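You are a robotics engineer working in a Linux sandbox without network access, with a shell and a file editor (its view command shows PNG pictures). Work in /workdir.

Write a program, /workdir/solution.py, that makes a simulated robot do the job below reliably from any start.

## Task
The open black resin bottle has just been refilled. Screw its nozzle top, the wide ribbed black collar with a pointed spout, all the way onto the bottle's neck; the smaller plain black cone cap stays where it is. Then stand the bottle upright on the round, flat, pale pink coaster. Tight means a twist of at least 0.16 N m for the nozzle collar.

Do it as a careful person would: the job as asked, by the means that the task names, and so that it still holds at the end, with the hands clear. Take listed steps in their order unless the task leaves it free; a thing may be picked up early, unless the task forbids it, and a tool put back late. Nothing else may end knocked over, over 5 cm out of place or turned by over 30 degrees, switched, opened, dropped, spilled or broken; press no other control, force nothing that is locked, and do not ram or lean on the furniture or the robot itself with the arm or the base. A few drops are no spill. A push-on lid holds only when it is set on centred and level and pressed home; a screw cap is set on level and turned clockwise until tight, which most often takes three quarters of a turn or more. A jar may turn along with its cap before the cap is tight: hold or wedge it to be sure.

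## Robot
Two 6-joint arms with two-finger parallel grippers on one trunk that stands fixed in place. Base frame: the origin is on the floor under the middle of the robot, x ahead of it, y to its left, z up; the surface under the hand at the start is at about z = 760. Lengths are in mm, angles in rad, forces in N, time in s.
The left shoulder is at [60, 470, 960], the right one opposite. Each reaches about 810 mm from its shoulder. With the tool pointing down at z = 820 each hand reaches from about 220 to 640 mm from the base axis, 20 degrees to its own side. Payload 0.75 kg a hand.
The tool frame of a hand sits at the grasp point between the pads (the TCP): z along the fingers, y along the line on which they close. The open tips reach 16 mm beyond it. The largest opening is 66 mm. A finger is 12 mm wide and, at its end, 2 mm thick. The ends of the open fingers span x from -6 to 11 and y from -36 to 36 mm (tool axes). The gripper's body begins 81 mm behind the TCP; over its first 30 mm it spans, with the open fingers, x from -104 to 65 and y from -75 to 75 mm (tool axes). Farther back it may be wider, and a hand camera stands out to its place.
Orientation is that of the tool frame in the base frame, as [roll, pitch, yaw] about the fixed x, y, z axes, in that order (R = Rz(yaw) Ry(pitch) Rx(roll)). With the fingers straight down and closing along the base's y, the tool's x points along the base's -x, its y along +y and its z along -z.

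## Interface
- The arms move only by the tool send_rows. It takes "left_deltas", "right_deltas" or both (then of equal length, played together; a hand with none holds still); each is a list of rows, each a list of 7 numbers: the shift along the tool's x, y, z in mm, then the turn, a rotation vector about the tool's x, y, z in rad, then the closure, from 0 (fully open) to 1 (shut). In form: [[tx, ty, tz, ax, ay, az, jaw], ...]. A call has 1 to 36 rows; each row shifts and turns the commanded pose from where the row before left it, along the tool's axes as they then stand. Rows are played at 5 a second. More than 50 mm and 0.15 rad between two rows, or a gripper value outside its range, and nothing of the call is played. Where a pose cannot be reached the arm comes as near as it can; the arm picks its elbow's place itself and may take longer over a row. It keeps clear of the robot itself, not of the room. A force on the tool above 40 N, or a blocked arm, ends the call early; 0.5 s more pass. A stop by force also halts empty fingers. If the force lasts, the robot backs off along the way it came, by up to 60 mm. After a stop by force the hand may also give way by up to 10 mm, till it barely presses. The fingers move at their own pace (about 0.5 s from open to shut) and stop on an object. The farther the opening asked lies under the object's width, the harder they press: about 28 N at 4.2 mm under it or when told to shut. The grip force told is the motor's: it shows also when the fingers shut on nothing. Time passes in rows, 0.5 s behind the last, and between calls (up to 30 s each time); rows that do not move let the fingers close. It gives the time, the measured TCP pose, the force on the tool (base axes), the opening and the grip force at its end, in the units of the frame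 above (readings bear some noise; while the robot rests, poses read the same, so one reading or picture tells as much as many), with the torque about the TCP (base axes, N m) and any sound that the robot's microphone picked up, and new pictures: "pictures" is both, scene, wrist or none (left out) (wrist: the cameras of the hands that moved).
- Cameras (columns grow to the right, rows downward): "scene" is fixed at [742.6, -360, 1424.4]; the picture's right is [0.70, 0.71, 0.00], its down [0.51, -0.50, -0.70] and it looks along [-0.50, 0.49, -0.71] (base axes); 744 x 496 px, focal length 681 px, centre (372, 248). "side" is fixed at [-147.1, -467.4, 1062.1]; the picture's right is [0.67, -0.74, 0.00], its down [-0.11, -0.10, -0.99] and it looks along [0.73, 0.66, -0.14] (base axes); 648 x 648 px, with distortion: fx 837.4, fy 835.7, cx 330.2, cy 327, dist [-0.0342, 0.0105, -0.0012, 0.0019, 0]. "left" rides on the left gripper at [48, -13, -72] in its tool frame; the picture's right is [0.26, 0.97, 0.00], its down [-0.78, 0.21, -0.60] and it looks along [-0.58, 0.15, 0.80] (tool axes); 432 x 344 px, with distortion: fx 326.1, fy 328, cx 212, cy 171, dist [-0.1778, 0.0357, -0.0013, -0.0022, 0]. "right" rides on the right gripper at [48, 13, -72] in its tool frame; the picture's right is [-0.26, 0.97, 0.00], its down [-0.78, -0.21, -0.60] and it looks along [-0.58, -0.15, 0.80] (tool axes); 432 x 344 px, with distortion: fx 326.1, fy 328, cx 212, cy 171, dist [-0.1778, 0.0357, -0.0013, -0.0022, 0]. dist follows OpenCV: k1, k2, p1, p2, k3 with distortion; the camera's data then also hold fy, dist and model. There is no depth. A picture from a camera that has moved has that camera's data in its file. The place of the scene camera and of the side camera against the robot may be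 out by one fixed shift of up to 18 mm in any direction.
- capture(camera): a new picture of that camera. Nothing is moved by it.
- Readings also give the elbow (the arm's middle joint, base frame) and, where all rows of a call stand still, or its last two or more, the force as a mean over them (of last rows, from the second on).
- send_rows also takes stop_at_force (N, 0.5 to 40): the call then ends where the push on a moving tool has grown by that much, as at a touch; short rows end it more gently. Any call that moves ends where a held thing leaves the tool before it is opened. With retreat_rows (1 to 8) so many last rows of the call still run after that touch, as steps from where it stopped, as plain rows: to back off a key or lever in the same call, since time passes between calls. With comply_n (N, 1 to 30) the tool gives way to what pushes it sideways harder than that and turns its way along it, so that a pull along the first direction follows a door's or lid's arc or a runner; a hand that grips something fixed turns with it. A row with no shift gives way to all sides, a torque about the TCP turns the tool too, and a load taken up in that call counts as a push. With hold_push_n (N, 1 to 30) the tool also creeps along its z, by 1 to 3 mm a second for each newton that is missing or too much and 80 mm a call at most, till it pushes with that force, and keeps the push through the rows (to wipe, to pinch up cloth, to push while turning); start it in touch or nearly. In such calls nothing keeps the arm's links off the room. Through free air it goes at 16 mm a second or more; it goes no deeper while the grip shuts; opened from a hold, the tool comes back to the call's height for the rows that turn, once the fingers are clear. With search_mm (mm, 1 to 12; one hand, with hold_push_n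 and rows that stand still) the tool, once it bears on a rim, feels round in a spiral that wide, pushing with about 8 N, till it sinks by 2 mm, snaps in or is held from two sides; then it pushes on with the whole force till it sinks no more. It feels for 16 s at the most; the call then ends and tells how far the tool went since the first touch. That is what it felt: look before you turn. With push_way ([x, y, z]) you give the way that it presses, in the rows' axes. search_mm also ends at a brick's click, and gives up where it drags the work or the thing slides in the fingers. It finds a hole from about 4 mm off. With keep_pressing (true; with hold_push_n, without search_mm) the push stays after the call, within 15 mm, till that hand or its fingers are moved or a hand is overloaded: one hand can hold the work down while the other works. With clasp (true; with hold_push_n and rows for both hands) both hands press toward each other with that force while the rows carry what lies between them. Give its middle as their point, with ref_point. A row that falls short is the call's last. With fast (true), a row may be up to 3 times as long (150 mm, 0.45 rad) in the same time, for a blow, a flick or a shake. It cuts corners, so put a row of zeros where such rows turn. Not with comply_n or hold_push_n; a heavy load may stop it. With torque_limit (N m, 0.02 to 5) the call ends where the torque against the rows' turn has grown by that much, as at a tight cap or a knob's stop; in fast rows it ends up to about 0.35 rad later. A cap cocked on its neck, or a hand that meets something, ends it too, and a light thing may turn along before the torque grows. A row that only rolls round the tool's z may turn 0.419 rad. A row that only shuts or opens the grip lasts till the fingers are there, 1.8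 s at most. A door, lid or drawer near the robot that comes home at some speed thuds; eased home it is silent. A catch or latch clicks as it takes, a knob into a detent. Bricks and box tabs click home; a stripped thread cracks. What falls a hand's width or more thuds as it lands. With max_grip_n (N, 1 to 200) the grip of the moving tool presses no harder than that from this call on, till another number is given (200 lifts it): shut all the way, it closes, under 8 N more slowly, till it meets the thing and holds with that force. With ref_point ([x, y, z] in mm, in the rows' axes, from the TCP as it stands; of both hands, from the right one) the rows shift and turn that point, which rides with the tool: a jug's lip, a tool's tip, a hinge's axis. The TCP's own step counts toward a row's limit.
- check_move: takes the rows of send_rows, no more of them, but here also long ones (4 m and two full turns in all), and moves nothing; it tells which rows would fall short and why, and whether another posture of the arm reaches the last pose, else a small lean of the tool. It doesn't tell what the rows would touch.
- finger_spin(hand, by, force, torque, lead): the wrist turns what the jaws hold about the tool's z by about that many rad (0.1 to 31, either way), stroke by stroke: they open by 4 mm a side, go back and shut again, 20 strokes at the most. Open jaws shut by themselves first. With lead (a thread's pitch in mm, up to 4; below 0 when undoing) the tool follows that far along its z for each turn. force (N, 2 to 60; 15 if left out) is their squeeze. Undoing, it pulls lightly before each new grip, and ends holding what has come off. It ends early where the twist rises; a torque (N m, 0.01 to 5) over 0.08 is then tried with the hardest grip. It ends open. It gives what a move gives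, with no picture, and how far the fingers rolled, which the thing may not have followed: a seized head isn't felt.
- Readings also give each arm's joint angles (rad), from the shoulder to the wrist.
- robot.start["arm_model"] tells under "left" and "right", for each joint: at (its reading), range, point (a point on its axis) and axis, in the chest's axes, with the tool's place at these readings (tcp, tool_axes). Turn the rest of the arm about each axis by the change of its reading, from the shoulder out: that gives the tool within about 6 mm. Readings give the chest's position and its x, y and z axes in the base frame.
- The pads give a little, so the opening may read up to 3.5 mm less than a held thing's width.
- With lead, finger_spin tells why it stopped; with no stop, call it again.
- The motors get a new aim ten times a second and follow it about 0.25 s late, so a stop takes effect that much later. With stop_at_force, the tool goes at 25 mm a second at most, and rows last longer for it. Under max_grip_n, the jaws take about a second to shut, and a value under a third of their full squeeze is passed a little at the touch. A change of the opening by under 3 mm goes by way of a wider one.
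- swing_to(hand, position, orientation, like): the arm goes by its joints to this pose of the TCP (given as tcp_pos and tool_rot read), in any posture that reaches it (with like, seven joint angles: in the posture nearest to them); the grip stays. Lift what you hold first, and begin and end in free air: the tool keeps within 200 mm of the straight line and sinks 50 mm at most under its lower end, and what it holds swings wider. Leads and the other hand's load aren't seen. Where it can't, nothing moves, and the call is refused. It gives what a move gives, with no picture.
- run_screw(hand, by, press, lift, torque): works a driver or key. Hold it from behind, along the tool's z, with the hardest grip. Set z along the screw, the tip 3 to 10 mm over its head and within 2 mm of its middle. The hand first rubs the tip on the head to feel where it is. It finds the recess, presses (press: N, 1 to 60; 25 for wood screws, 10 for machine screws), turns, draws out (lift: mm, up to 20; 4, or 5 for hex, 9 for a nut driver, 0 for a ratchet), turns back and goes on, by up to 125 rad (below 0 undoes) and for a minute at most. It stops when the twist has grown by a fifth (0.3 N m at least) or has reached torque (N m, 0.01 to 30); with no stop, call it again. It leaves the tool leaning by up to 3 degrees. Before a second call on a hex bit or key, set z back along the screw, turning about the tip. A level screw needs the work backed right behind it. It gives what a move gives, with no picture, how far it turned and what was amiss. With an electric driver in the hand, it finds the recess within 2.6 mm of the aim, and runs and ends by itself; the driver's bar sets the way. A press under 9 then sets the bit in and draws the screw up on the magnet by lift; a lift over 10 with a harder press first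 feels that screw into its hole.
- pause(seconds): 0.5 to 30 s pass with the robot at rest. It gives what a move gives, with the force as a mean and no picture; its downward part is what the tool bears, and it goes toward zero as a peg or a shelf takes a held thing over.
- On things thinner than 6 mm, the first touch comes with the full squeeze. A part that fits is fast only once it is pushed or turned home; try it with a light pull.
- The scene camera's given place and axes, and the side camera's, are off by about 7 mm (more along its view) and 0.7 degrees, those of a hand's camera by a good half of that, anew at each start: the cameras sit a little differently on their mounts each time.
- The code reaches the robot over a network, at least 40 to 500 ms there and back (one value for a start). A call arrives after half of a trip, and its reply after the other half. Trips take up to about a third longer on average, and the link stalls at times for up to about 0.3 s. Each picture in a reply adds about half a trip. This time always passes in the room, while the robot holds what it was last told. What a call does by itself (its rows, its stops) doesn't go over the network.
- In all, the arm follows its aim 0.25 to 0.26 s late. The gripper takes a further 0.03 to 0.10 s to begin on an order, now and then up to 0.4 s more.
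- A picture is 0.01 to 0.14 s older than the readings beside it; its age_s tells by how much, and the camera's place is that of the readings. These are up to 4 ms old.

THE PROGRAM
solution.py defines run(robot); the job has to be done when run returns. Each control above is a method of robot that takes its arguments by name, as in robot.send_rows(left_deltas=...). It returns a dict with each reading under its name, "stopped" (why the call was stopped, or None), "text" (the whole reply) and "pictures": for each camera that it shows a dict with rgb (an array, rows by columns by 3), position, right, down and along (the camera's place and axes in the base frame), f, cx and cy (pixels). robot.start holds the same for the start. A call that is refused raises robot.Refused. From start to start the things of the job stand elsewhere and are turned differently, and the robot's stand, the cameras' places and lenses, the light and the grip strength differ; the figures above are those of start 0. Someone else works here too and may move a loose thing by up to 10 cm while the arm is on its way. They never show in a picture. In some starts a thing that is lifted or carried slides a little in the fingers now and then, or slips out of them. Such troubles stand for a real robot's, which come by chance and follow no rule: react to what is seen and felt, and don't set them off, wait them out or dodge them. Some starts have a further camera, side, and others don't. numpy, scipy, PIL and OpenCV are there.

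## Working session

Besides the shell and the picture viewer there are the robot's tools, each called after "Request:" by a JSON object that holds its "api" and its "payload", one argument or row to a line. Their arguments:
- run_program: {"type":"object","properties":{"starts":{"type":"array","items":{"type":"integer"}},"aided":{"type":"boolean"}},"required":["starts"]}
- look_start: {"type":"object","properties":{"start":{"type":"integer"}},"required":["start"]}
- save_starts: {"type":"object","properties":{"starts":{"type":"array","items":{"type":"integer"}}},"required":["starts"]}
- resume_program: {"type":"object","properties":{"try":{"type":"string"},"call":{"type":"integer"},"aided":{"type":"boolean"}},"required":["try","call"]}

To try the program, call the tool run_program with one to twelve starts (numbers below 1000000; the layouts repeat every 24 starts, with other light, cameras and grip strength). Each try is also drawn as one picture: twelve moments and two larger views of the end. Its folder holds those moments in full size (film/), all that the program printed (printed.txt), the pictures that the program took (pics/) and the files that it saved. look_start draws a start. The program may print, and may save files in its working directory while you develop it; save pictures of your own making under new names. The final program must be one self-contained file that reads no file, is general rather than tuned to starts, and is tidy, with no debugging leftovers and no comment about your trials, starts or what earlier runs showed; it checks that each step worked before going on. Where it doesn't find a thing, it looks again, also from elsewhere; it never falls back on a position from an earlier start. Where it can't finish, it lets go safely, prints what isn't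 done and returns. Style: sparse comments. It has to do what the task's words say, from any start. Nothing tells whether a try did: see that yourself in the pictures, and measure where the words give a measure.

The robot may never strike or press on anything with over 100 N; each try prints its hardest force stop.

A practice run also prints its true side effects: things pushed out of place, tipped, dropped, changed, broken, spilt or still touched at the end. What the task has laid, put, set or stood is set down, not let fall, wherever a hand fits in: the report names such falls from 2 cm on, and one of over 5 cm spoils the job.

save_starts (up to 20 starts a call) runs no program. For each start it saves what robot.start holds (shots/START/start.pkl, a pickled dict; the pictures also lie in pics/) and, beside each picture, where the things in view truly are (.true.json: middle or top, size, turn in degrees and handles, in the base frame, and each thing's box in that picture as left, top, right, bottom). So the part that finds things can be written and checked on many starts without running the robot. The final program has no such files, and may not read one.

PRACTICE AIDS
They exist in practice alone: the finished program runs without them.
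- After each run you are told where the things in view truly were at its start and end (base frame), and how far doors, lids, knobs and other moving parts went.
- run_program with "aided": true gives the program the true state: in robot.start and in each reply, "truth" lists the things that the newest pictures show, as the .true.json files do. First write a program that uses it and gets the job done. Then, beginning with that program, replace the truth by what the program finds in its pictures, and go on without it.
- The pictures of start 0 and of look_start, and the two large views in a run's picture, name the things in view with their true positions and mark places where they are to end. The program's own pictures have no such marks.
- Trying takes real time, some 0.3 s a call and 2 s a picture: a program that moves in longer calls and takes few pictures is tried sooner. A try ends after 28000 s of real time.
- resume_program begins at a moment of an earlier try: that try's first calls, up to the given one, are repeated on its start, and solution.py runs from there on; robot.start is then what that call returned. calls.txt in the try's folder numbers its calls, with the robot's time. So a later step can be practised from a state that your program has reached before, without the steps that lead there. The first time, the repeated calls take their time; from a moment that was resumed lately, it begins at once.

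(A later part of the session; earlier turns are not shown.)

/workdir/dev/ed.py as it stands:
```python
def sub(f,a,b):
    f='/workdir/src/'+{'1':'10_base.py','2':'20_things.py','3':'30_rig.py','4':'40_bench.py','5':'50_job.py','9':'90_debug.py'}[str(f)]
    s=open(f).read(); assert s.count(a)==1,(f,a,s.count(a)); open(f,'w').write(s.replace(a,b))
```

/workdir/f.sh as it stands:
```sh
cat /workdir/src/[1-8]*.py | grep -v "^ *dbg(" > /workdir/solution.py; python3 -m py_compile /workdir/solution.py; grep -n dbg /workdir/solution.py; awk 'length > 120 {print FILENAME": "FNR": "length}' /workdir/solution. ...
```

Request:
{"api": "run_program", "payload": {
  "starts": [870022,654159,376951,834820,882168,814651]
}}

```text
start 870022: the program ran to its end; ended at 366 s after 202 calls; force stops 0; side effects: none; picture: runs/031_start870022/film.png
truly, at the start (base frame, mm): resin bottle middle [415.0, -46.0, 811.0], turned -122.0 degrees; resin coaster middle [351.0, 145.0, 763.0], turned 50.0 degrees; nozzle collar middle [450.0, -120.0, 794.0], turned -90.0 degrees; flower earring middle [522.0, 68.0, 769.0], turned -90.0 degrees; round silicone mould middle [517.0, 50.0, 765.0], turned -90.0 degrees; flower earring middle [519.0, 32.0, 769.0], turned -90.0 degrees; agate palette middle [524.0, 131.0, 763.0], turned -90.0 degrees; pointed cap middle [620.0, -115.0, 784.0], turned -90.0 degrees; finished ring middle [615.0, -207.0, 765.0], turned -70.0 degrees; tweezers middle [620.0, 272.0, 764.0], turned 7.0 degrees; tweezer leaf middle [611.0, 276.0, 764.0], turned to -0.0 degrees (shut 0.0, open 5.0); torch button middle [572.0, -335.0, 773.0], slid to -0.0 (shut 0.0, open 2.0); trinket dish middle [615.0, -225.0, 767.0], turned -90.0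 degrees; finished ring middle [614.0, -242.0, 765.0], turned -10.0 degrees; flower dish middle [605.0, 345.0, 767.0], turned -90.0 degrees; curing torch middle [620.0, -335.0, 773.0], turned 0.0 degrees
truly, at the end (base frame, mm): resin bottle middle [350.0, 145.0, 817.0], turned -117.0 degrees; resin coaster middle [351.0, 145.0, 763.0], turned 50.0 degrees; nozzle collar middle [350.0, 145.0, 888.0], turned -73.0 degrees; torch button middle [572.0, -335.0, 773.0], slid to -0.0 (shut 0.0, open 2.0); agate palette middle [524.0, 131.0, 763.0], turned -90.0 degrees; flower dish middle [605.0, 345.0, 767.0], turned -90.0 degrees; tweezer leaf middle [611.0, 276.0, 764.0], turned to -0.0 degrees (shut 0.0, open 5.0); tweezers middle [620.0, 272.0, 764.0], turned 7.0 degrees; curing torch middle [620.0, -335.0, 773.0], turned 0.0 degrees; flower earring middle [522.0, 68.0, 769.0], turned -90.0 degrees; finished ring middle [614.0, -242.0, 765.0], turned -10.0 degrees; trinket dish middle [615.0, -225.0, 767.0], turned -90.0 degrees; finished ring middle [615.0, -207.0, 765.0], turned -70.0 degrees; pink flower case lid middle [599.0, 455.0, 775.0], turned to -0.0 degrees (shut 0.0, open 125.0); round silicone mould middle [517.0, 50.0, 765.0], turned -90.0 degrees; pink flower case middle [600.0, 455.0, 767.0], turned -90.0 degrees
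truly, parts that move: tweezer leaf turns from 0 (shut) to 5 (open) degrees: -0 at the start, -0 to -0 on the way, -0 at the end; torch button slides from 0 (shut) to 2 (open) mm: -0 at the start, -0 to -0 on the way, -0 at the end; pink flower case lid turns from 0 (shut) to 125 (open) degrees: -0 at the start, -0 to -0 on the way, -0 at the end; heat gun switch slides from 0 (shut) to 10 (open) mm: -0 at the start, -0 to -0 on the way, -0 at the end
#99 seat [0.66 0.17 0.51]
#131 TIGHT after 1.51 turns [0.29 0.29 0.29]
#146 off centre 201.49900158338505
#202 off centre 1.3616674112354452
The nozzle top is tight and the bottle stands on the coaster.
calls 202 real 462 cpu 77

start 654159: the program ran to its end; ended at 347 s after 201 calls; force stops 0; side effects: none; picture: runs/031_start654159/film.png
truly, at the start (base frame, mm): resin bottle middle [465.0, -47.0, 811.0], turned 177.0 degrees; resin coaster middle [555.0, 151.0, 763.0], turned -92.0 degrees; nozzle collar middle [500.0, -170.0, 794.0], turned -90.0 degrees; tweezers middle [670.0, 222.0, 764.0], turned 7.0 degrees; tweezer leaf middle [661.0, 226.0, 764.0], turned to -0.0 degrees (shut 0.0, open 5.0); flower dish middle [655.0, 295.0, 767.0], turned -90.0 degrees
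truly, at the end (base frame, mm): resin bottle middle [553.0, 151.0, 817.0], turned -160.0 degrees; resin coaster middle [555.0, 151.0, 763.0], turned -92.0 degrees; nozzle collar middle [553.0, 151.0, 888.0], turned 40.0 degrees; torch button middle [622.0, -385.0, 773.0], slid to -0.0 (shut 0.0, open 2.0); pressed sprig middle [638.0, 406.0, 763.0], turned -84.0 degrees; flower dish middle [655.0, 295.0, 767.0], turned -90.0 degrees; pink flower case lid middle [649.0, 405.0, 775.0], turned to -0.0 degrees (shut 0.0, open 125.0); finished ring middle [665.0, -292.0, 765.0], turned -10.0 degrees
truly, parts that move: tweezer leaf turns from 0 (shut) to 5 (open) degrees: -0 at the start, -0 to -0 on the way, -0 at the end; torch button slides from 0 (shut) to 2 (open) mm: -0 at the start, -0 to -0 on the way, -0 at the end; pink flower case lid turns from 0 (shut) to 125 (open) degrees: -0 at the start, -0 to -0 on the way, -0 at the end
#101 seat [-0.2  -0.19  0.76]
#131 TIGHT after 1.51 turns [0.26 0.31 0.42]
#146 off centre 260.5875814296597
#201 off centre 2.75368997976597
The nozzle top is tight and the bottle stands on the coaster.
calls 201 real 445 cpu 76

start 376951: the program ran to its end; ended at 273 s after 164 calls; force stops 0; side effects: none; picture: runs/031_start376951/film.png
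truly, at the start (base frame, mm): resin bottle middle [377.0, -74.0, 811.0], turned 64.0 degrees; resin coaster middle [484.0, 180.0, 763.0], turned -104.0 degrees; nozzle collar middle [500.0, -170.0, 794.0], turned -90.0 degrees; agate palette middle [593.0, 81.0, 763.0], turned -90.0 degrees; flower earring middle [591.0, 18.0, 769.0], turned -90.0 degrees; round silicone mould middle [586.0, 0.0, 765.0], turned -90.0 degrees; flower earring middle [588.0, -18.0, 769.0], turned -90.0 degrees; pointed cap middle [670.0, -165.0, 784.0], turned -90.0 degrees; finished ring middle [665.0, -257.0, 765.0], turned -70.0 degrees; trinket dish middle [665.0, -275.0, 767.0], turned -90.0 degrees; torch button middle [622.0, -385.0, 773.0], slid to -0.0 (shut 0.0, open 2.0); finished ring middle [664.0, -292.0, 765.0], turned -10.0 degrees; tweezers middle [670.0, 222.0, 764.0], turned 7.0 degrees; tweezer leaf middle [661.0, 226.0, 764.0], turned to -0.0 degrees (shut 0.0, open 5.0); curing torch middle [670.0, -385.0, 773.0], turned 0.0 degrees; flower dish middle [655.0, 295.0, 767.0], turned -90.0 degrees
truly, at the end (base frame, mm): resin bottle middle [479.0, 181.0, 817.0], turned 90.0 degrees; resin coaster middle [484.0, 180.0, 763.0], turned -104.0 degrees; nozzle collar middle [479.0, 181.0, 888.0], turned 45.0 degrees; torch button middle [622.0, -385.0, 773.0], slid to -0.0 (shut 0.0, open 2.0); pressed sprig middle [638.0, 406.0, 763.0], turned -84.0 degrees; flower dish middle [655.0, 295.0, 767.0], turned -90.0 degrees; pink flower case lid middle [649.0, 405.0, 775.0], turned to -0.0 degrees (shut 0.0, open 125.0); finished ring middle [664.0, -292.0, 765.0], turned -10.0 degrees; trinket dish middle [665.0, -275.0, 767.0], turned -90.0 degrees; agate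 palette middle [593.0, 81.0, 763.0], turned -90.0 degrees; finished ring middle [665.0, -257.0, 765.0], turned -70.0 degrees
truly, parts that move: torch button slides from 0 (shut) to 2 (open) mm: -0 at the start, -0 to -0 on the way, -0 at the end; tweezer leaf turns from 0 (shut) to 5 (open) degrees: -0 at the start, -0 to -0 on the way, -0 at the end; pink flower case lid turns from 0 (shut) to 125 (open) degrees: -0 at the start, -0 to -0 on the way, -0 at the end; white flower case lid turns from 0 (shut) to 125 (open) degrees: -0 at the start, -0 to -0 on the way, -0 at the end
#59 seat [ 0.34 -0.9   0.87]
#88 TIGHT after 1.49 turns [0.27 0.29 0.38]
#103 off centre 278.6147122593524
#164 off centre 5.264798759858979
The nozzle top is tight and the bottle stands on the coaster.
calls 164 real 387 cpu 80

start 834820: the program ran to its end; ended at 271 s after 160 calls; force stops 0; side effects: none; picture: runs/031_start834820/film.png
truly, at the start (base frame, mm): resin bottle middle [360.0, -12.0, 811.0], turned 115.0 degrees; resin coaster middle [384.0, 203.0, 763.0], turned -111.0 degrees; agate palette middle [565.0, 82.0, 763.0], turned -90.0 degrees; nozzle collar middle [450.0, -170.0, 794.0], turned -90.0 degrees; flower earring middle [563.0, 18.0, 769.0], turned -90.0 degrees; round silicone mould middle [558.0, 0.0, 765.0], turned -90.0 degrees; flower earring middle [560.0, -18.0, 769.0], turned -90.0 degrees; tweezers middle [620.0, 222.0, 764.0], turned 7.0 degrees; tweezer leaf middle [611.0, 226.0, 764.0], turned to -0.0 degrees (shut 0.0, open 5.0); flower dish middle [605.0, 295.0, 767.0], turned -90.0 degrees
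truly, at the end (base frame, mm): resin bottle middle [381.0, 202.0, 817.0], turned 124.0 degrees; resin coaster middle [384.0, 203.0, 763.0], turned -111.0 degrees; nozzle collar middle [381.0, 202.0, 888.0], turned 18.0 degrees; torch button middle [572.0, -385.0, 773.0], slid to -0.0 (shut 0.0, open 2.0); flower dish middle [605.0, 295.0, 767.0], turned -90.0 degrees; pressed sprig middle [588.0, 406.0, 763.0], turned -84.0 degrees; pink flower case lid middle [599.0, 405.0, 775.0], turned to -0.0 degrees (shut 0.0, open 125.0); finished ring middle [615.0, -292.0, 765.0], turned -10.0 degrees; trinket dish middle [615.0, -275.0, 767.0], turned -90.0 degrees; pink flower case middle [600.0, 405.0, 767.0], turned -90.0 degrees; tweezer leaf middle [611.0, 226.0, 764.0], turned to -0.0 degrees (shut 0.0, open 5.0); finished ring middle [615.0, -257.0, 765.0], turned -70.0 degrees; tweezers middle [620.0, 222.0, 764.0], turned 7.0 degrees; curing torch middle [620.0, -385.0, 773.0], turned 0.0 degrees; pressed sprig middle [611.0, 404.0, 763.0], turned 96.0 degrees; pointed cap middle [620.0, -165.0, 784.0], turned -90.0 degrees
truly, parts that move: tweezer leaf turns from 0 (shut) to 5 (open) degrees: -0 at the start, -0 to -0 on the way, -0 at the end; torch button slides from 0 (shut) to 2 (open) mm: -0 at the start, -0 to -0 on the way, -0 at the end; pink flower case lid turns from 0 (shut) to 125 (open) degrees: -0 at the start, -0 to -0 on the way, -0 at the end; white flower case lid turns from 0 (shut) to 125 (open) degrees: -0 at the start, -0 to -0 on the way, -0 at the end
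#58 seat [ 0.83 -0.22  0.43]
#89 TIGHT after 1.51 turns [0.3  0.34 0.31]
#104 off centre 218.51382081885026
#160 off centre 3.33793387764394
The nozzle top is tight and the bottle stands on the coaster.
calls 160 real 349 cpu 56

start 882168: the program ran to its end; ended at 462 s after 243 calls; force stops 0; side effects: none; picture: runs/031_start882168/film.png
truly, at the start (base frame, mm): resin bottle middle [427.0, -85.0, 811.0], turned 18.0 degrees; resin coaster middle [500.0, 193.0, 763.0], turned -74.0 degrees; nozzle collar middle [500.0, -170.0, 794.0], turned -90.0 degrees; flower earring middle [574.0, -18.0, 769.0], turned -90.0 degrees; round silicone mould middle [572.0, 0.0, 765.0], turned -90.0 degrees; flower earring middle [577.0, 18.0, 769.0], turned -90.0 degrees; pointed cap middle [670.0, -165.0, 784.0], turned -90.0 degrees; agate palette middle [579.0, 81.0, 763.0], turned -90.0 degrees
truly, at the end (base frame, mm): resin bottle middle [498.0, 191.0, 817.0], turned 43.0 degrees; resin coaster middle [500.0, 193.0, 763.0], turned -74.0 degrees; nozzle collar middle [498.0, 191.0, 888.0], turned -89.0 degrees; torch button middle [622.0, -385.0, 773.0], slid to -0.0 (shut 0.0, open 2.0); pressed sprig middle [638.0, 406.0, 763.0], turned -84.0 degrees; agate palette middle [579.0, 81.0, 763.0], turned -90.0 degrees; flower dish middle [655.0, 295.0, 767.0], turned -90.0 degrees; pink flower case lid middle [649.0, 405.0, 775.0], turned to -0.0 degrees (shut 0.0, open 125.0)
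truly, parts that move: torch button slides from 0 (shut) to 2 (open) mm: -0 at the start, -0 to -0 on the way, -0 at the end; tweezer leaf turns from 0 (shut) to 5 (open) degrees: -0 at the start, -0 to -0 on the way, -0 at the end; pink flower case lid turns from 0 (shut) to 125 (open) degrees: -0 at the start, -0 to -0 on the way, -0 at the end; white flower case lid turns from 0 (shut) to 125 (open) degrees: -0 at the start, -0 to -0 on the way, -0 at the end
#61 seat [ 0.15 -0.21  0.75]
#92 TIGHT after 1.50 turns [0.22 0.36 0.34]
#107 off centre 291.21386436549125
Letting go, as the closed bottle has slid in the left hand.
#150 off centre 221.8872586994747
Letting go, as the closed bottle has slid in the left hand.
#200 off centre 77.6633648202089
#243 off centre 2.2404564869135095
The nozzle top is tight and the bottle stands on the coaster.
calls 243 real 545 cpu 99

start 814651: the program ran to its end; ended at 322 s after 174 calls; force stops 0; side effects: none; picture: runs/031_start814651/film.png
truly, at the start (base frame, mm): resin bottle middle [404.0, -171.0, 811.0], turned 141.0 degrees; resin coaster middle [419.0, 165.0, 763.0], turned -37.0 degrees; nozzle collar middle [500.0, -170.0, 794.0], turned -90.0 degrees; torch button middle [622.0, -385.0, 773.0], slid to -0.0 (shut 0.0, open 2.0); curing torch middle [670.0, -385.0, 773.0], turned 0.0 degrees; finished ring middle [664.0, -292.0, 765.0], turned -10.0 degrees; trinket dish middle [665.0, -275.0, 767.0], turned -90.0 degrees; finished ring middle [665.0, -257.0, 765.0], turned -70.0 degrees; pointed cap middle [670.0, -165.0, 784.0], turned -90.0 degrees; flower earring middle [597.0, 18.0, 769.0], turned -90.0 degrees; round silicone mould middle [592.0, 0.0, 765.0], turned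 -90.0 degrees; flower earring middle [594.0, -18.0, 769.0], turned -90.0 degrees; heat gun switch middle [755.0, -521.0, 816.0], slid to -0.0 (shut 0.0, open 10.0); agate palette middle [599.0, 81.0, 763.0], turned -90.0 degrees; mixing cup middle [770.0, -235.0, 780.0], turned -90.0 degrees; craft heat gun middle [745.0, -519.0, 787.0], turned 165.0 degrees
truly, at the end (base frame, mm): resin bottle middle [417.0, 166.0, 817.0], turned 153.0 degrees; resin coaster middle [419.0, 165.0, 763.0], turned -37.0 degrees; nozzle collar middle [417.0, 166.0, 888.0], turned -90.0 degrees; torch button middle [622.0, -385.0, 773.0], slid to -0.0 (shut 0.0, open 2.0); pressed sprig middle [638.0, 406.0, 763.0], turned -84.0 degrees; flower dish middle [655.0, 295.0, 767.0], turned -90.0 degrees; pink flower case lid middle [649.0, 405.0, 775.0], turned to -0.0 degrees (shut 0.0, open 125.0); finished ring middle [664.0, -292.0, 765.0], turned -10.0 degrees; trinket dish middle [665.0, -275.0, 767.0], turned -90.0 degrees; finished ring middle [665.0, -257.0, 765.0], turned -70.0 degrees
truly, parts that move: torch button slides from 0 (shut) to 2 (open) mm: -0 at the start, -0 to -0 on the way, -0 at the end; heat gun switch slides from 0 (shut) to 10 (open) mm: -0 at the start, -0 to -0 on the way, -0 at the end; pink flower case lid turns from 0 (shut) to 125 (open) degrees: -0 at the start, -0 to -0 on the way, -0 at the end; tweezer leaf turns from 0 (shut) to 5 (open) degrees: -0 at the start, -0 to -0 on the way, -0 at the end; white flower case lid turns from 0 (shut) to 125 (open) degrees: -0 at the start, -0 to -0 on the way, -0 at the end
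#65 seat [ 1.36 -0.38  1.07]
#96 TIGHT after 1.53 turns [0.3  0.48 0.48]
#111 off centre 338.3882632943494
#174 off centre 2.153112575128849
The nozzle top is tight and the bottle stands on the coaster.
calls 174 real 409 cpu 62
```

```bash
cd /workdir/dev && python3 - <<'E'
from ed import sub
sub(5, """    for _ in range(10):
        try:""", """    for _ in range(12):
        try:""")
E
cd .. && sh f.sh; cp solution.py dev/final_b.py; md5sum solution.py; grep -c -E "dbg|pickle|truth" solution.py
```

```text
b74a6771b18d19da2ef59f4ab041c1e7  solution.py
0
```

Request:
{"api": "run_program", "payload": {
  "starts": [268853,778820,724985,989230,684704,556787]
}}

```text
start 268853: the program ran to its end; ended at 537 s after 266 calls; force stops 0; side effects: none; picture: runs/032_start268853/film.png
truly, at the start (base frame, mm): resin bottle middle [495.0, 65.0, 811.0], turned -63.0 degrees; resin coaster middle [405.0, 242.0, 763.0], turned 62.0 degrees; nozzle collar middle [450.0, -20.0, 794.0], turned -90.0 degrees; pointed cap middle [620.0, -15.0, 784.0], turned -90.0 degrees; finished ring middle [615.0, -107.0, 765.0], turned -70.0 degrees; trinket dish middle [615.0, -125.0, 767.0], turned -90.0 degrees; finished ring middle [615.0, -142.0, 765.0], turned -10.0 degrees; torch button middle [572.0, -235.0, 773.0], slid to -0.0 (shut 0.0, open 2.0); flower earring middle [560.0, 132.0, 769.0], turned -90.0 degrees; round silicone mould middle [558.0, 150.0, 765.0], turned -90.0 degrees; flower earring middle [563.0, 168.0, 769.0], turned -90.0 degrees; curing torch middle [620.0, -235.0, 773.0], turned 0.0 degrees; agate palette middle [565.0, 232.0, 763.0], turned -90.0 degrees; mixing cup middle [720.0, -85.0, 780.0], turned -90.0 degrees
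truly, at the end (base frame, mm): resin bottle middle [404.0, 243.0, 817.0], turned -56.0 degrees; resin coaster middle [405.0, 242.0, 763.0], turned 62.0 degrees; nozzle collar middle [404.0, 243.0, 888.0], turned -7.0 degrees; torch button middle [572.0, -235.0, 773.0], slid to -0.0 (shut 0.0, open 2.0); agate palette middle [565.0, 232.0, 763.0], turned -90.0 degrees; flower earring middle [563.0, 168.0, 769.0], turned -90.0 degrees; round silicone mould middle [558.0, 150.0, 765.0], turned -90.0 degrees; flower earring middle [560.0, 132.0, 769.0], turned -90.0 degrees; tweezers middle [620.0, 372.0, 764.0], turned 7.0 degrees; tweezer leaf middle [611.0, 376.0, 764.0], turned to -0.0 degrees (shut 0.0, open 5.0); curing torch middle [620.0, -235.0, 773.0], turned 0.0 degrees; flower dish middle [605.0, 445.0, 767.0], turned -90.0 degrees; finished ring middle [615.0, -142.0, 765.0], turned -10.0 degrees; trinket dish middle [615.0, -125.0, 767.0], turned -90.0 degrees; finished ring middle [615.0, -107.0, 765.0], turned -70.0 degrees
truly, parts that move: torch button slides from 0 (shut) to 2 (open) mm: -0 at the start, -0 to -0 on the way, -0 at the end; tweezer leaf turns from 0 (shut) to 5 (open) degrees: -0 at the start, -0 to -0 on the way, -0 at the end; heat gun switch slides from 0 (shut) to 10 (open) mm: -0 at the start, -0 to -0 on the way, -0 at the end; pink flower case lid turns from 0 (shut) to 125 (open) degrees: -0 at the start, -0 to -0 on the way, -0 at the end
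The nozzle top is tight and the bottle stands on the coaster.

start 778820: the program ran to its end; ended at 380 s after 201 calls; force stops 0; side effects: none; picture: runs/032_start778820/film.png
truly, at the start (base frame, mm): resin bottle middle [353.0, -54.0, 811.0], turned -133.0 degrees; resin coaster middle [369.0, 167.0, 763.0], turned -109.0 degrees; nozzle collar middle [400.0, -120.0, 794.0], turned -90.0 degrees; pointed cap middle [570.0, -115.0, 784.0], turned -90.0 degrees; flower earring middle [494.0, 68.0, 769.0], turned -90.0 degrees; flower earring middle [491.0, 32.0, 769.0], turned -90.0 degrees; agate palette middle [496.0, 132.0, 763.0], turned -90.0 degrees; round silicone mould middle [489.0, 50.0, 765.0], turned -90.0 degrees; finished ring middle [565.0, -207.0, 765.0], turned -70.0 degrees; trinket dish middle [565.0, -225.0, 767.0], turned -90.0 degrees; finished ring middle [565.0, -242.0, 765.0], turned -10.0 degrees; torch button middle [522.0, -335.0, 773.0], slid to -0.0 (shut 0.0, open 2.0); curing torch middle [570.0, -335.0, 773.0], turned 0.0 degrees; mixing cup middle [670.0, -185.0, 780.0], turned -90.0 degrees; tweezers middle [570.0, 272.0, 764.0], turned 7.0 degrees
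truly, at the end (base frame, mm): resin bottle middle [368.0, 167.0, 817.0], turned -129.0 degrees; resin coaster middle [369.0, 167.0, 763.0], turned -109.0 degrees; nozzle collar middle [368.0, 167.0, 888.0], turned -103.0 degrees; torch button middle [522.0, -335.0, 773.0], slid to -0.0 (shut 0.0, open 2.0); agate palette middle [496.0, 132.0, 763.0], turned -90.0 degrees; flower dish middle [555.0, 345.0, 767.0], turned -90.0 degrees; tweezer leaf middle [561.0, 276.0, 764.0], turned to -0.0 degrees (shut 0.0, open 5.0); tweezers middle [570.0, 272.0, 764.0], turned 7.0 degrees; curing torch middle [570.0, -335.0, 773.0], turned 0.0 degrees; finished ring middle [565.0, -242.0, 765.0], turned -10.0 degrees; trinket dish middle [565.0, -225.0, 767.0], turned -90.0 degrees; finished ring middle [565.0, -207.0, 765.0], turned -70.0 degrees; pink flower case lid middle [549.0, 455.0, 775.0], turned to -0.0 degrees (shut 0.0, open 125.0); pink flower case middle [550.0, 455.0, 767.0], turned -90.0 degrees; flower earring middle [494.0, 68.0, 769.0], turned -90.0 degrees; round silicone mould middle [489.0, 50.0, 765.0], turned -90.0 degrees
truly, parts that move: torch button slides from 0 (shut) to 2 (open) mm: -0 at the start, -0 to -0 on the way, -0 at the end; tweezer leaf turns from 0 (shut) to 5 (open) degrees: -0 at the start, -0 to -0 on the way, -0 at the end; pink flower case lid turns from 0 (shut) to 125 (open) degrees: -0 at the start, -0 to -0 on the way, -0 at the end; heat gun switch slides from 0 (shut) to 10 (open) mm: -0 at the start, -0 to -0 on the way, -0 at the end; white flower case lid turns from 0 (shut) to 125 (open) degrees: -0 at the start, -0 to -0 on the way, -0 at the end
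The nozzle top is tight and the bottle stands on the coaster.

start 724985: the program ran to its end; ended at 340 s after 202 calls; force stops 0; side effects: none; picture: runs/032_start724985/film.png
truly, at the start (base frame, mm): resin bottle middle [367.0, -40.0, 811.0], turned 162.0 degrees; resin coaster middle [406.0, 157.0, 763.0], turned -91.0 degrees; nozzle collar middle [500.0, -70.0, 794.0], turned -90.0 degrees; flower earring middle [592.0, 82.0, 769.0], turned -90.0 degrees; round silicone mould middle [590.0, 100.0, 765.0], turned -90.0 degrees; flower earring middle [595.0, 118.0, 769.0], turned -90.0 degrees; agate palette middle [597.0, 181.0, 763.0], turned -90.0 degrees; torch button middle [622.0, -285.0, 773.0], slid to -0.0 (shut 0.0, open 2.0); pointed cap middle [670.0, -65.0, 784.0], turned -90.0 degrees; finished ring middle [665.0, -157.0, 765.0], turned -70.0 degrees; trinket dish middle [665.0, -175.0, 767.0], turned -90.0 degrees; finished ring middle [664.0, -192.0, 765.0], turned -10.0 degrees; curing torch middle [670.0, -285.0, 773.0], turned 0.0 degrees
truly, at the end (base frame, mm): resin bottle middle [405.0, 157.0, 817.0], turned 180.0 degrees; resin coaster middle [406.0, 157.0, 763.0], turned -91.0 degrees; nozzle collar middle [405.0, 157.0, 888.0], turned 39.0 degrees; torch button middle [622.0, -285.0, 773.0], slid to -0.0 (shut 0.0, open 2.0); agate palette middle [597.0, 181.0, 763.0], turned -90.0 degrees; flower earring middle [595.0, 118.0, 769.0], turned -90.0 degrees; round silicone mould middle [590.0, 100.0, 765.0], turned -90.0 degrees; flower earring middle [592.0, 82.0, 769.0], turned -90.0 degrees; curing torch middle [670.0, -285.0, 773.0], turned 0.0 degrees; tweezer leaf middle [661.0, 326.0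, 764.0], turned to -0.0 degrees (shut 0.0, open 5.0); tweezers middle [670.0, 322.0, 764.0], turned 7.0 degrees
truly, parts that move: torch button slides from 0 (shut) to 2 (open) mm: -0 at the start, -0 to -0 on the way, -0 at the end; tweezer leaf turns from 0 (shut) to 5 (open) degrees: -0 at the start, -0 to -0 on the way, -0 at the end; heat gun switch slides from 0 (shut) to 10 (open) mm: -0 at the start, -0 to -0 on the way, -0 at the end; pink flower case lid turns from 0 (shut) to 125 (open) degrees: -0 at the start, -0 to -0 on the way, -0 at the end
The nozzle top is tight and the bottle stands on the coaster.

start 989230: the program ran to its end; ended at 373 s after 198 calls; force stops 0; side effects: none; picture: runs/032_start989230/film.png
truly, at the start (base frame, mm): resin bottle middle [415.0, -46.0, 811.0], turned -122.0 degrees; resin coaster middle [351.0, 145.0, 763.0], turned 50.0 degrees; nozzle collar middle [450.0, -120.0, 794.0], turned -90.0 degrees; flower earring middle [522.0, 68.0, 769.0], turned -90.0 degrees; agate palette middle [524.0, 131.0, 763.0], turned -90.0 degrees; round silicone mould middle [517.0, 50.0, 765.0], turned -90.0 degrees; flower earring middle [519.0, 32.0, 769.0], turned -90.0 degrees; torch button middle [572.0, -335.0, 773.0], slid to -0.0 (shut 0.0, open 2.0); finished ring middle [615.0, -207.0, 765.0], turned -70.0 degrees; trinket dish middle [615.0, -225.0, 767.0], turned -90.0 degrees; finished ring middle [614.0, -242.0, 765.0], turned -10.0 degrees; pointed cap middle [620.0, -115.0, 784.0], turned -90.0 degrees; curing torch middle [620.0, -335.0, 773.0], turned 0.0 degrees; tweezers middle [620.0, 272.0, 764.0], turned 7.0 degrees; tweezer leaf middle [611.0, 276.0, 764.0], turned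 to -0.0 degrees (shut 0.0, open 5.0); flower dish middle [605.0, 345.0, 767.0], turned -90.0 degrees
truly, at the end (base frame, mm): resin bottle middle [350.0, 145.0, 817.0], turned -121.0 degrees; resin coaster middle [351.0, 145.0, 763.0], turned 50.0 degrees; nozzle collar middle [350.0, 145.0, 888.0], turned -80.0 degrees; torch button middle [572.0, -335.0, 773.0], slid to -0.0 (shut 0.0, open 2.0); agate palette middle [524.0, 131.0, 763.0], turned -90.0 degrees; flower dish middle [605.0, 345.0, 767.0], turned -90.0 degrees; tweezer leaf middle [611.0, 276.0, 764.0], turned to -0.0 degrees (shut 0.0, open 5.0); tweezers middle [620.0, 272.0, 764.0], turned 7.0 degrees; curing torch middle [620.0, -335.0, 773.0], turned 0.0 degrees; finished ring middle [614.0, -242.0, 765.0], turned -10.0 degrees; flower earring middle [522.0, 68.0, 769.0], turned -90.0 degrees; trinket dish middle [615.0, -225.0, 767.0], turned -90.0 degrees; finished ring middle [615.0, -207.0, 765.0], turned -70.0 degrees; pink flower case lid middle [599.0, 455.0, 775.0], turned to -0.0 degrees (shut 0.0, open 125.0); round silicone mould middle [517.0, 50.0, 765.0], turned -90.0 degrees; pink flower case middle [600.0, 455.0, 767.0], turned -90.0 degrees
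truly, parts that move: torch button slides from 0 (shut) to 2 (open) mm: -0 at the start, -0 to -0 on the way, -0 at the end; tweezer leaf turns from 0 (shut) to 5 (open) degrees: -0 at the start, -0 to -0 on the way, -0 at the end; pink flower case lid turns from 0 (shut) to 125 (open) degrees: -0 at the start, -0 to -0 on the way, -0 at the end; heat gun switch slides from 0 (shut) to 10 (open) mm: -0 at the start, -0 to -0 on the way, -0 at the end
The nozzle top is tight and the bottle stands on the coaster.

start 684704: the program ran to its end; ended at 506 s after 288 calls; force stops 0; side effects: none; picture: runs/032_start684704/film.png
truly, at the start (base frame, mm): resin bottle middle [354.0, 49.0, 811.0], turned 70.0 degrees; resin coaster middle [513.0, 230.0, 763.0], turned -45.0 degrees; nozzle collar middle [500.0, -70.0, 794.0], turned -90.0 degrees; pointed cap middle [670.0, -65.0, 784.0], turned -90.0 degrees; torch button middle [622.0, -285.0, 773.0], slid to -0.0 (shut 0.0, open 2.0); finished ring middle [665.0, -157.0, 765.0], turned -70.0 degrees; trinket dish middle [665.0, -175.0, 767.0], turned -90.0 degrees; finished ring middle [664.0, -192.0, 765.0], turned -10.0 degrees; flower earring middle [621.0, 82.0, 769.0], turned -90.0 degrees; round silicone mould middle [619.0, 100.0, 765.0], turned -90.0 degrees; flower earring middle [624.0, 118.0, 769.0], turned -90.0 degrees; curing torch middle [670.0, -285.0, 773.0], turned 0.0 degrees; agate palette middle [626.0, 181.0, 763.0], turned -90.0 degrees
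truly, at the end (base frame, mm): resin bottle middle [512.0, 229.0, 817.0], turned 94.0 degrees; resin coaster middle [513.0, 230.0, 763.0], turned -45.0 degrees; nozzle collar middle [512.0, 229.0, 888.0], turned 19.0 degrees; torch button middle [622.0, -285.0, 773.0], slid to -0.0 (shut 0.0, open 2.0); agate palette middle [626.0, 181.0, 763.0], turned -90.0 degrees; dried floret middle [642.0, 386.0, 764.0], turned -90.0 degrees; dried floret middle [641.0, 400.0, 764.0], turned -90.0 degrees; tweezer leaf middle [661.0, 326.0, 764.0], turned to -0.0 degrees (shut 0.0, open 5.0); curing torch middle [670.0, -285.0, 773.0], turned 0.0 degrees; tweezers middle [670.0, 322.0, 764.0], turned 7.0 degrees; dried floret middle [654.0, 379.0, 764.0], turned -90.0 degrees
truly, parts that move: torch button slides from 0 (shut) to 2 (open) mm: -0 at the start, -0 to -0 on the way, -0 at the end; tweezer leaf turns from 0 (shut) to 5 (open) degrees: -0 at the start, -0 to -0 on the way, -0 at the end; heat gun switch slides from 0 (shut) to 10 (open) mm: -0 at the start, -0 to -0 on the way, -0 at the end
Letting go, as the closed bottle has slid in the left hand.
The nozzle top is tight and the bottle stands on the coaster.

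start 556787: the program ran to its end; ended at 372 s after 209 calls; force stops 0; side effects: none; picture: runs/032_start556787/film.png
truly, at the start (base frame, mm): resin bottle middle [475.0, -221.0, 811.0], turned -52.0 degrees; resin coaster middle [374.0, -160.0, 763.0], turned 148.0 degrees; nozzle collar middle [304.0, -403.0, 794.0], turned -135.0 degrees; pointed cap middle [428.0, -520.0, 784.0], turned -135.0 degrees; flower earring middle [489.0, -372.0, 769.0], turned -135.0 degrees; round silicone mould middle [500.0, -359.0, 765.0], turned -135.0 degrees; flower earring middle [516.0, -349.0, 769.0], turned -135.0 degrees; finished ring middle [359.0, -581.0, 765.0], turned -115.0 degrees; trinket dish middle [347.0, -594.0, 767.0], turned -135.0 degrees; finished ring middle [334.0, -606.0, 765.0], turned -55.0 degrees; agate palette middle [562.0, -306.0, 763.0], turned -135.0 degrees; mixing cup middle [449.0, -640.0, 780.0], turned -135.0 degrees; curing torch middle [272.0, -675.0, 773.0], turned -45.0 degrees; mixing cup middle [431.0, -700.0, 780.0], turned -135.0 degrees
truly, at the end (base frame, mm): resin bottle middle [373.0, -162.0, 817.0], turned -40.0 degrees; resin coaster middle [374.0, -160.0, 763.0], turned 148.0 degrees; nozzle collar middle [373.0, -162.0, 888.0], turned -16.0 degrees; flower earring middle [489.0, -372.0, 769.0], turned -135.0 degrees; round silicone mould middle [500.0, -359.0, 765.0], turned -135.0 degrees; flower earring middle [516.0, -349.0, 769.0], turned -135.0 degrees; pointed cap middle [428.0, -520.0, 784.0], turned -135.0 degrees; agate palette middle [562.0, -306.0, 763.0], turned -135.0 degrees; finished ring middle [359.0, -581.0, 765.0], turned -115.0 degrees; trinket dish middle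 [347.0, -594.0, 767.0], turned -135.0 degrees; finished ring middle [334.0, -606.0, 765.0], turned -55.0 degrees; mixing cup middle [449.0, -640.0, 780.0], turned -135.0 degrees
truly, parts that move: tweezer leaf turns from 0 (shut) to 5 (open) degrees: -0 at the start, -0 to -0 on the way, -0 at the end; pink flower case lid turns from 0 (shut) to 125 (open) degrees: -0 at the start, -0 to -0 on the way, -0 at the end; white flower case lid turns from 0 (shut) to 125 (open) degrees: -0 at the start, -0 to -0 on the way, -0 at the end
The nozzle top is tight and the bottle stands on the coaster.
```

Request:
{"api": "run_program", "payload": {
  "starts": [990181,945662,107927,602820,262442,428977]
}}

```text
start 990181: the program ran to its end; ended at 385 s after 211 calls; force stops 0; side effects: none; picture: runs/033_start990181/film.png
truly, at the start (base frame, mm): resin bottle middle [444.0, 32.0, 811.0], turned -116.0 degrees; resin coaster middle [464.0, 160.0, 763.0], turned 88.0 degrees; nozzle collar middle [450.0, -120.0, 794.0], turned -90.0 degrees; agate palette middle [563.0, 132.0, 763.0], turned -90.0 degrees; flower earring middle [561.0, 68.0, 769.0], turned -90.0 degrees; round silicone mould middle [556.0, 50.0, 765.0], turned -90.0 degrees; flower earring middle [558.0, 32.0, 769.0], turned -90.0 degrees; tweezers middle [620.0, 272.0, 764.0], turned 7.0 degrees; tweezer leaf middle [611.0, 276.0, 764.0], turned to -0.0 degrees (shut 0.0, open 5.0); flower dish middle [605.0, 345.0, 767.0], turned -90.0 degrees; pointed cap middle [620.0, -115.0, 784.0], turned -90.0 degrees
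truly, at the end (base frame, mm): resin bottle middle [462.0, 160.0, 817.0], turned -107.0 degrees; resin coaster middle [464.0, 160.0, 763.0], turned 88.0 degrees; nozzle collar middle [462.0, 160.0, 888.0], turned 36.0 degrees; torch button middle [572.0, -335.0, 773.0], slid to -0.0 (shut 0.0, open 2.0); flower dish middle [605.0, 345.0, 767.0], turned -90.0 degrees; curing torch middle [620.0, -335.0, 773.0], turned 0.0 degrees; tweezer leaf middle [611.0, 276.0, 764.0], turned to -0.0 degrees (shut 0.0, open 5.0); tweezers middle [620.0, 272.0, 764.0], turned 7.0 degrees; finished ring middle [615.0, -242.0, 765.0], turned -10.0 degrees; agate palette middle [563.0, 132.0, 763.0], turned -90.0 degrees; trinket dish middle [615.0, -225.0, 767.0], turned -90.0 degrees; finished ring middle [615.0, -207.0, 765.0], turned -70.0 degrees; pink flower case lid middle [599.0, 455.0, 775.0], turned to -0.0 degrees (shut 0.0, open 125.0); pink flower case middle [600.0, 455.0, 767.0], turned -90.0 degrees; flower earring middle [561.0, 68.0, 769.0], turned -90.0 degrees; pointed cap middle [620.0, -115.0, 784.0], turned -90.0 degrees
truly, parts that move: tweezer leaf turns from 0 (shut) to 5 (open) degrees: -0 at the start, -0 to -0 on the way, -0 at the end; torch button slides from 0 (shut) to 2 (open) mm: -0 at the start, -0 to -0 on the way, -0 at the end; pink flower case lid turns from 0 (shut) to 125 (open) degrees: -0 at the start, -0 to -0 on the way, -0 at the end
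The nozzle top is tight and the bottle stands on the coaster.

start 945662: the program ran to its end; ended at 512 s after 239 calls; force stops 0; side effects: none; picture: runs/033_start945662/film.png
truly, at the start (base frame, mm): resin bottle middle [410.0, 31.0, 811.0], turned -92.0 degrees; resin coaster middle [426.0, 170.0, 763.0], turned -96.0 degrees; nozzle collar middle [400.0, -170.0, 794.0], turned -90.0 degrees; flower earring middle [535.0, -18.0, 769.0], turned -90.0 degrees; round silicone mould middle [533.0, 0.0, 765.0], turned -90.0 degrees; pointed cap middle [570.0, -165.0, 784.0], turned -90.0 degrees; flower earring middle [538.0, 18.0, 769.0], turned -90.0 degrees; finished ring middle [565.0, -257.0, 765.0], turned -70.0 degrees; agate palette middle [541.0, 81.0, 763.0], turned -90.0 degrees; trinket dish middle [565.0, -275.0, 767.0], turned -90.0 degrees; finished ring middle [564.0, -292.0, 765.0], turned -10.0 degrees; mixing cup middle [670.0, -235.0, 780.0], turned -90.0 degrees; curing torch middle [570.0, -385.0, 773.0], turned 0.0 degrees; tweezers middle [570.0, 222.0, 764.0], turned 7.0 degrees; tweezer leaf middle [561.0, 226.0, 764.0], turned to -0.0 degrees (shut 0.0, open 5.0)
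truly, at the end (base frame, mm): resin bottle middle [424.0, 171.0, 817.0], turned -77.0 degrees; resin coaster middle [426.0, 170.0, 763.0], turned -96.0 degrees; nozzle collar middle [424.0, 171.0, 888.0], turned 22.0 degrees; torch button middle [522.0, -385.0, 773.0], slid to -0.0 (shut 0.0, open 2.0); flower dish middle [555.0, 295.0, 767.0], turned -90.0 degrees; pressed sprig middle [538.0, 406.0, 763.0], turned -84.0 degrees; pink flower case lid middle [549.0, 405.0, 775.0], turned to -0.0 degrees (shut 0.0, open 125.0); finished ring middle [564.0, -292.0, 765.0], turned -10.0 degrees; trinket dish middle [565.0, -275.0, 767.0], turned -90.0 degrees; finished ring middle [565.0, -257.0, 765.0], turned -70.0 degrees; pink flower case middle [550.0, 405.0, 767.0], turned -90.0 degrees; tweezer leaf middle [561.0, 226.0, 764.0], turned to -0.0 degrees (shut 0.0, open 5.0); curing torch middle [570.0, -385.0, 773.0], turned 0.0 degrees; tweezers middle [570.0, 222.0, 764.0], turned 7.0 degrees; pointed cap middle [570.0, -165.0, 784.0], turned -90.0 degrees; pressed sprig middle [561.0, 404.0, 763.0], turned 96.0 degrees
truly, parts that move: tweezer leaf turns from 0 (shut) to 5 (open) degrees: -0 at the start, -0 to -0 on the way, -0 at the end; pink flower case lid turns from 0 (shut) to 125 (open) degrees: -0 at the start, -0 to -0 on the way, -0 at the end; white flower case lid turns from 0 (shut) to 125 (open) degrees: -0 at the start, -0 to -0 on the way, -0 at the end; torch button slides from 0 (shut) to 2 (open) mm: -0 at the start, -0 to -0 on the way, -0 at the end
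Letting go, as the closed bottle has slid in the left hand.
The nozzle top is tight and the bottle stands on the coaster.

start 107927: the program ran to its end; ended at 371 s after 226 calls; force stops 0; side effects: none; picture: runs/033_start107927/film.png
truly, at the start (base frame, mm): resin bottle middle [497.0, -34.0, 811.0], turned 71.0 degrees; resin coaster middle [358.0, 160.0, 763.0], turned 177.0 degrees; nozzle collar middle [450.0, -120.0, 794.0], turned -90.0 degrees; tweezers middle [620.0, 272.0, 764.0], turned 7.0 degrees; tweezer leaf middle [611.0, 276.0, 764.0], turned to -0.0 degrees (shut 0.0, open 5.0); flower earring middle [652.0, 117.0, 769.0], turned -90.0 degrees; round silicone mould middle [650.0, 135.0, 765.0], turned -90.0 degrees; flower earring middle [655.0, 153.0, 769.0], turned -90.0 degrees; agate palette middle [657.0, 216.0, 763.0], turned -90.0 degrees; flower dish middle [605.0, 345.0, 767.0], turned -90.0 degrees; pointed cap middle [620.0, -115.0, 784.0], turned -90.0 degrees; finished ring middle [615.0, -207.0, 765.0], turned -70.0 degrees; pressed sprig middle [588.0, 456.0, 763.0], turned -84.0 degrees; trinket dish middle [615.0, -225.0, 767.0], turned -90.0 degrees; torch button middle [572.0, -335.0, 773.0], slid to -0.0 (shut 0.0, open 2.0); finished ring middle [614.0, -242.0, 765.0], turned -10.0 degrees
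truly, at the end (base frame, mm): resin bottle middle [355.0, 160.0, 817.0], turned 72.0 degrees; resin coaster middle [358.0, 160.0, 763.0], turned 177.0 degrees; nozzle collar middle [355.0, 160.0, 888.0], turned -129.0 degrees; torch button middle [572.0, -335.0, 773.0], slid to -0.0 (shut 0.0, open 2.0); flower dish middle [605.0, 345.0, 767.0], turned -90.0 degrees; tweezer leaf middle [611.0, 276.0, 764.0], turned to -0.0 degrees (shut 0.0, open 5.0); tweezers middle [620.0, 272.0, 764.0], turned 7.0 degrees; curing torch middle [620.0, -335.0, 773.0], turned 0.0 degrees; finished ring middle [614.0, -242.0, 765.0], turned -10.0 degrees; trinket dish middle [615.0, -225.0, 767.0], turned -90.0 degrees; pink flower case lid middle [599.0, 455.0, 775.0], turned to -0.0 degrees (shut 0.0, open 125.0); finished ring middle [615.0, -207.0, 765.0], turned -70.0 degrees; pink flower case middle [600.0, 455.0, 767.0], turned -90.0 degrees; pointed cap middle [620.0, -115.0, 784.0], turned -90.0 degrees; agate palette middle [657.0, 216.0, 763.0], turned -90.0 degrees
truly, parts that move: tweezer leaf turns from 0 (shut) to 5 (open) degrees: -0 at the start, -0 to -0 on the way, -0 at the end; torch button slides from 0 (shut) to 2 (open) mm: -0 at the start, -0 to -0 on the way, -0 at the end; pink flower case lid turns from 0 (shut) to 125 (open) degrees: -0 at the start, -0 to -0 on the way, -0 at the end; heat gun switch slides from 0 (shut) to 10 (open) mm: -0 at the start, -0 to -0 on the way, -0 at the end
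The nozzle top is tight and the bottle stands on the coaster.

start 602820: the program ran to its end; ended at 284 s after 156 calls; force stops 0; side effects: none; picture: runs/033_start602820/film.png
truly, at the start (base frame, mm): resin bottle middle [364.0, 1.0, 811.0], turned 105.0 degrees; resin coaster middle [442.0, 146.0, 763.0], turned -59.0 degrees; nozzle collar middle [450.0, -170.0, 794.0], turned -90.0 degrees; agate palette middle [555.0, 81.0, 763.0], turned -90.0 degrees; flower earring middle [553.0, 18.0, 769.0], turned -90.0 degrees; round silicone mould middle [548.0, 0.0, 765.0], turned -90.0 degrees; flower earring middle [550.0, -18.0, 769.0], turned -90.0 degrees; tweezers middle [620.0, 222.0, 764.0], turned 7.0 degrees; tweezer leaf middle [611.0, 226.0, 764.0], turned to -0.0 degrees (shut 0.0, open 5.0); flower dish middle [605.0, 295.0, 767.0], turned -90.0 degrees
truly, at the end (base frame, mm): resin bottle middle [441.0, 146.0, 817.0], turned 122.0 degrees; resin coaster middle [442.0, 146.0, 763.0], turned -59.0 degrees; nozzle collar middle [441.0, 146.0, 888.0], turned 38.0 degrees; torch button middle [572.0, -385.0, 773.0], slid to -0.0 (shut 0.0, open 2.0); pressed sprig middle [588.0, 406.0, 763.0], turned -84.0 degrees; flower dish middle [605.0, 295.0, 767.0], turned -90.0 degrees; pink flower case lid middle [599.0, 405.0, 775.0], turned to -0.0 degrees (shut 0.0, open 125.0); finished ring middle [614.0, -292.0, 765.0], turned -10.0 degrees; trinket dish middle [615.0, -275.0, 767.0], turned -90.0 degrees; finished ring middle [615.0, -257.0, 765.0], turned -70.0 degrees; pink flower case middle [600.0, 405.0, 767.0], turned -90.0 degrees; tweezer leaf middle [611.0, 226.0, 764.0], turned to -0.0 degrees (shut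 0.0, open 5.0); tweezers middle [620.0, 222.0, 764.0], turned 7.0 degrees; curing torch middle [620.0, -385.0, 773.0], turned 0.0 degrees; pressed sprig middle [611.0, 404.0, 763.0], turned 96.0 degrees; agate palette middle [555.0, 81.0, 763.0], turned -90.0 degrees
truly, parts that move: tweezer leaf turns from 0 (shut) to 5 (open) degrees: -0 at the start, -0 to -0 on the way, -0 at the end; pink flower case lid turns from 0 (shut) to 125 (open) degrees: -0 at the start, -0 to -0 on the way, -0 at the end; white flower case lid turns from 0 (shut) to 125 (open) degrees: -0 at the start, -0 to -0 on the way, -0 at the end; torch button slides from 0 (shut) to 2 (open) mm: -0 at the start, -0 to -0 on the way, -0 at the end
The nozzle top is tight and the bottle stands on the coaster.

start 262442: the program ran to its end; ended at 317 s after 153 calls; force stops 0; side effects: none; picture: runs/033_start262442/film.png
truly, at the start (base frame, mm): resin bottle middle [357.0, 0.0, 811.0], turned 42.0 degrees; resin coaster middle [434.0, 131.0, 763.0], turned 141.0 degrees; nozzle collar middle [500.0, -170.0, 794.0], turned -90.0 degrees; agate palette middle [608.0, 81.0, 763.0], turned -90.0 degrees; flower earring middle [605.0, 18.0, 769.0], turned -90.0 degrees; round silicone mould middle [600.0, 0.0, 765.0], turned -90.0 degrees; flower earring middle [602.0, -18.0, 769.0], turned -90.0 degrees; tweezers middle [670.0, 222.0, 764.0], turned 7.0 degrees; tweezer leaf middle [661.0, 226.0, 764.0], turned to -0.0 degrees (shut 0.0, open 5.0); dried floret middle [642.0, 286.0, 764.0], turned -90.0 degrees; dried floret middle [654.0, 279.0, 764.0], turned -90.0 degrees; dried floret middle [641.0, 300.0, 764.0], turned -90.0 degrees
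truly, at the end (base frame, mm): resin bottle middle [433.0, 130.0, 817.0], turned 58.0 degrees; resin coaster middle [434.0, 131.0, 763.0], turned 141.0 degrees; nozzle collar middle [433.0, 130.0, 888.0], turned 56.0 degrees; torch button middle [622.0, -385.0, 773.0], slid to -0.0 (shut 0.0, open 2.0); dried floret middle [641.0, 300.0, 764.0], turned -90.0 degrees; dried floret middle [642.0, 286.0, 764.0], turned -90.0 degrees; dried floret middle [654.0, 293.0, 764.0], turned -90.0 degrees; pressed sprig middle [638.0, 406.0, 763.0], turned -84.0 degrees; dried floret middle [654.0, 279.0, 764.0], turned -90.0 degrees; flower dish middle [655.0, 295.0, 767.0], turned -90.0 degrees; dried floret middle [656.0, 311.0, 764.0], turned -90.0 degrees; pink flower case lid middle [649.0, 405.0, 775.0], turned to -0.0 degrees (shut 0.0, open 125.0); finished ring middle [664.0, -292.0, 765.0], turned -10.0 degrees; trinket dish middle [665.0, -275.0, 767.0], turned -90.0 degrees; finished ring middle [665.0, -257.0, 765.0], turned -70.0 degrees
truly, parts that move: tweezer leaf turns from 0 (shut) to 5 (open) degrees: -0 at the start, -0 to -0 on the way, -0 at the end; torch button slides from 0 (shut) to 2 (open) mm: -0 at the start, -0 to -0 on the way, -0 at the end; pink flower case lid turns from 0 (shut) to 125 (open) degrees: -0 at the start, -0 to -0 on the way, -0 at the end
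The nozzle top is tight and the bottle stands on the coaster.

start 428977: the program ran to its end; ended at 345 s after 193 calls; force stops 0; side effects: none; picture: runs/033_start428977/film.png
truly, at the start (base frame, mm): resin bottle middle [319.0, 20.0, 811.0], turned 71.0 degrees; resin coaster middle [360.0, 134.0, 763.0], turned -157.0 degrees; nozzle collar middle [450.0, -120.0, 794.0], turned -90.0 degrees; flower earring middle [547.0, 32.0, 769.0], turned -90.0 degrees; agate palette middle [552.0, 132.0, 763.0], turned -90.0 degrees; flower earring middle [550.0, 68.0, 769.0], turned -90.0 degrees; pointed cap middle [620.0, -115.0, 784.0], turned -90.0 degrees; round silicone mould middle [545.0, 50.0, 765.0], turned -90.0 degrees; finished ring middle [615.0, -207.0, 765.0], turned -70.0 degrees; trinket dish middle [615.0, -225.0, 767.0], turned -90.0 degrees; finished ring middle [615.0, -242.0, 765.0], turned -10.0 degrees; torch button middle [572.0, -335.0, 773.0], slid to -0.0 (shut 0.0, open 2.0); tweezers middle [620.0, 272.0, 764.0], turned 7.0 degrees; tweezer leaf middle [611.0, 276.0, 764.0], turned to -0.0 degrees (shut 0.0, open 5.0); dried floret middle [592.0, 336.0, 764.0], turned -90.0 degrees; curing torch middle [620.0, -335.0, 773.0], turned 0.0 degrees
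truly, at the end (base frame, mm): resin bottle middle [358.0, 132.0, 817.0], turned 72.0 degrees; resin coaster middle [361.0, 137.0, 763.0], turned -157.0 degrees; nozzle collar middle [358.0, 132.0, 888.0], turned 22.0 degrees; torch button middle [572.0, -335.0, 773.0], slid to -0.0 (shut 0.0, open 2.0); dried floret middle [592.0, 336.0, 764.0], turned -90.0 degrees; dried floret middle [591.0, 351.0, 764.0], turned -90.0 degrees; agate palette middle [552.0, 132.0, 763.0], turned -90.0 degrees; dried floret middle [603.0, 329.0, 764.0], turned -90.0 degrees; dried floret middle [604.0, 343.0, 764.0], turned -90.0 degrees; flower dish middle [605.0, 345.0, 767.0], turned -90.0 degrees; tweezer leaf middle [611.0, 276.0, 764.0], turned to -0.0 degrees (shut 0.0, open 5.0); dried floret middle [606.0, 361.0, 764.0], turned -90.0 degrees; tweezers middle [620.0, 272.0, 764.0], turned 7.0 degrees; curing torch middle [620.0, -335.0, 773.0], turned 0.0 degrees; finished ring middle [615.0, -242.0, 765.0], turned -10.0 degrees; dried floret middle [620.0, 336.0, 764.0], turned -90.0 degrees
truly, parts that move: torch button slides from 0 (shut) to 2 (open) mm: -0 at the start, -0 to -0 on the way, -0 at the end; tweezer leaf turns from 0 (shut) to 5 (open) degrees: -0 at the start, -0 to -0 on the way, -0 at the end; pink flower case lid turns from 0 (shut) to 125 (open) degrees: -0 at the start, -0 to -0 on the way, -0 at the end
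Letting go, as the closed bottle has slid in the left hand.
The nozzle top is tight and the bottle stands on the coaster.
```

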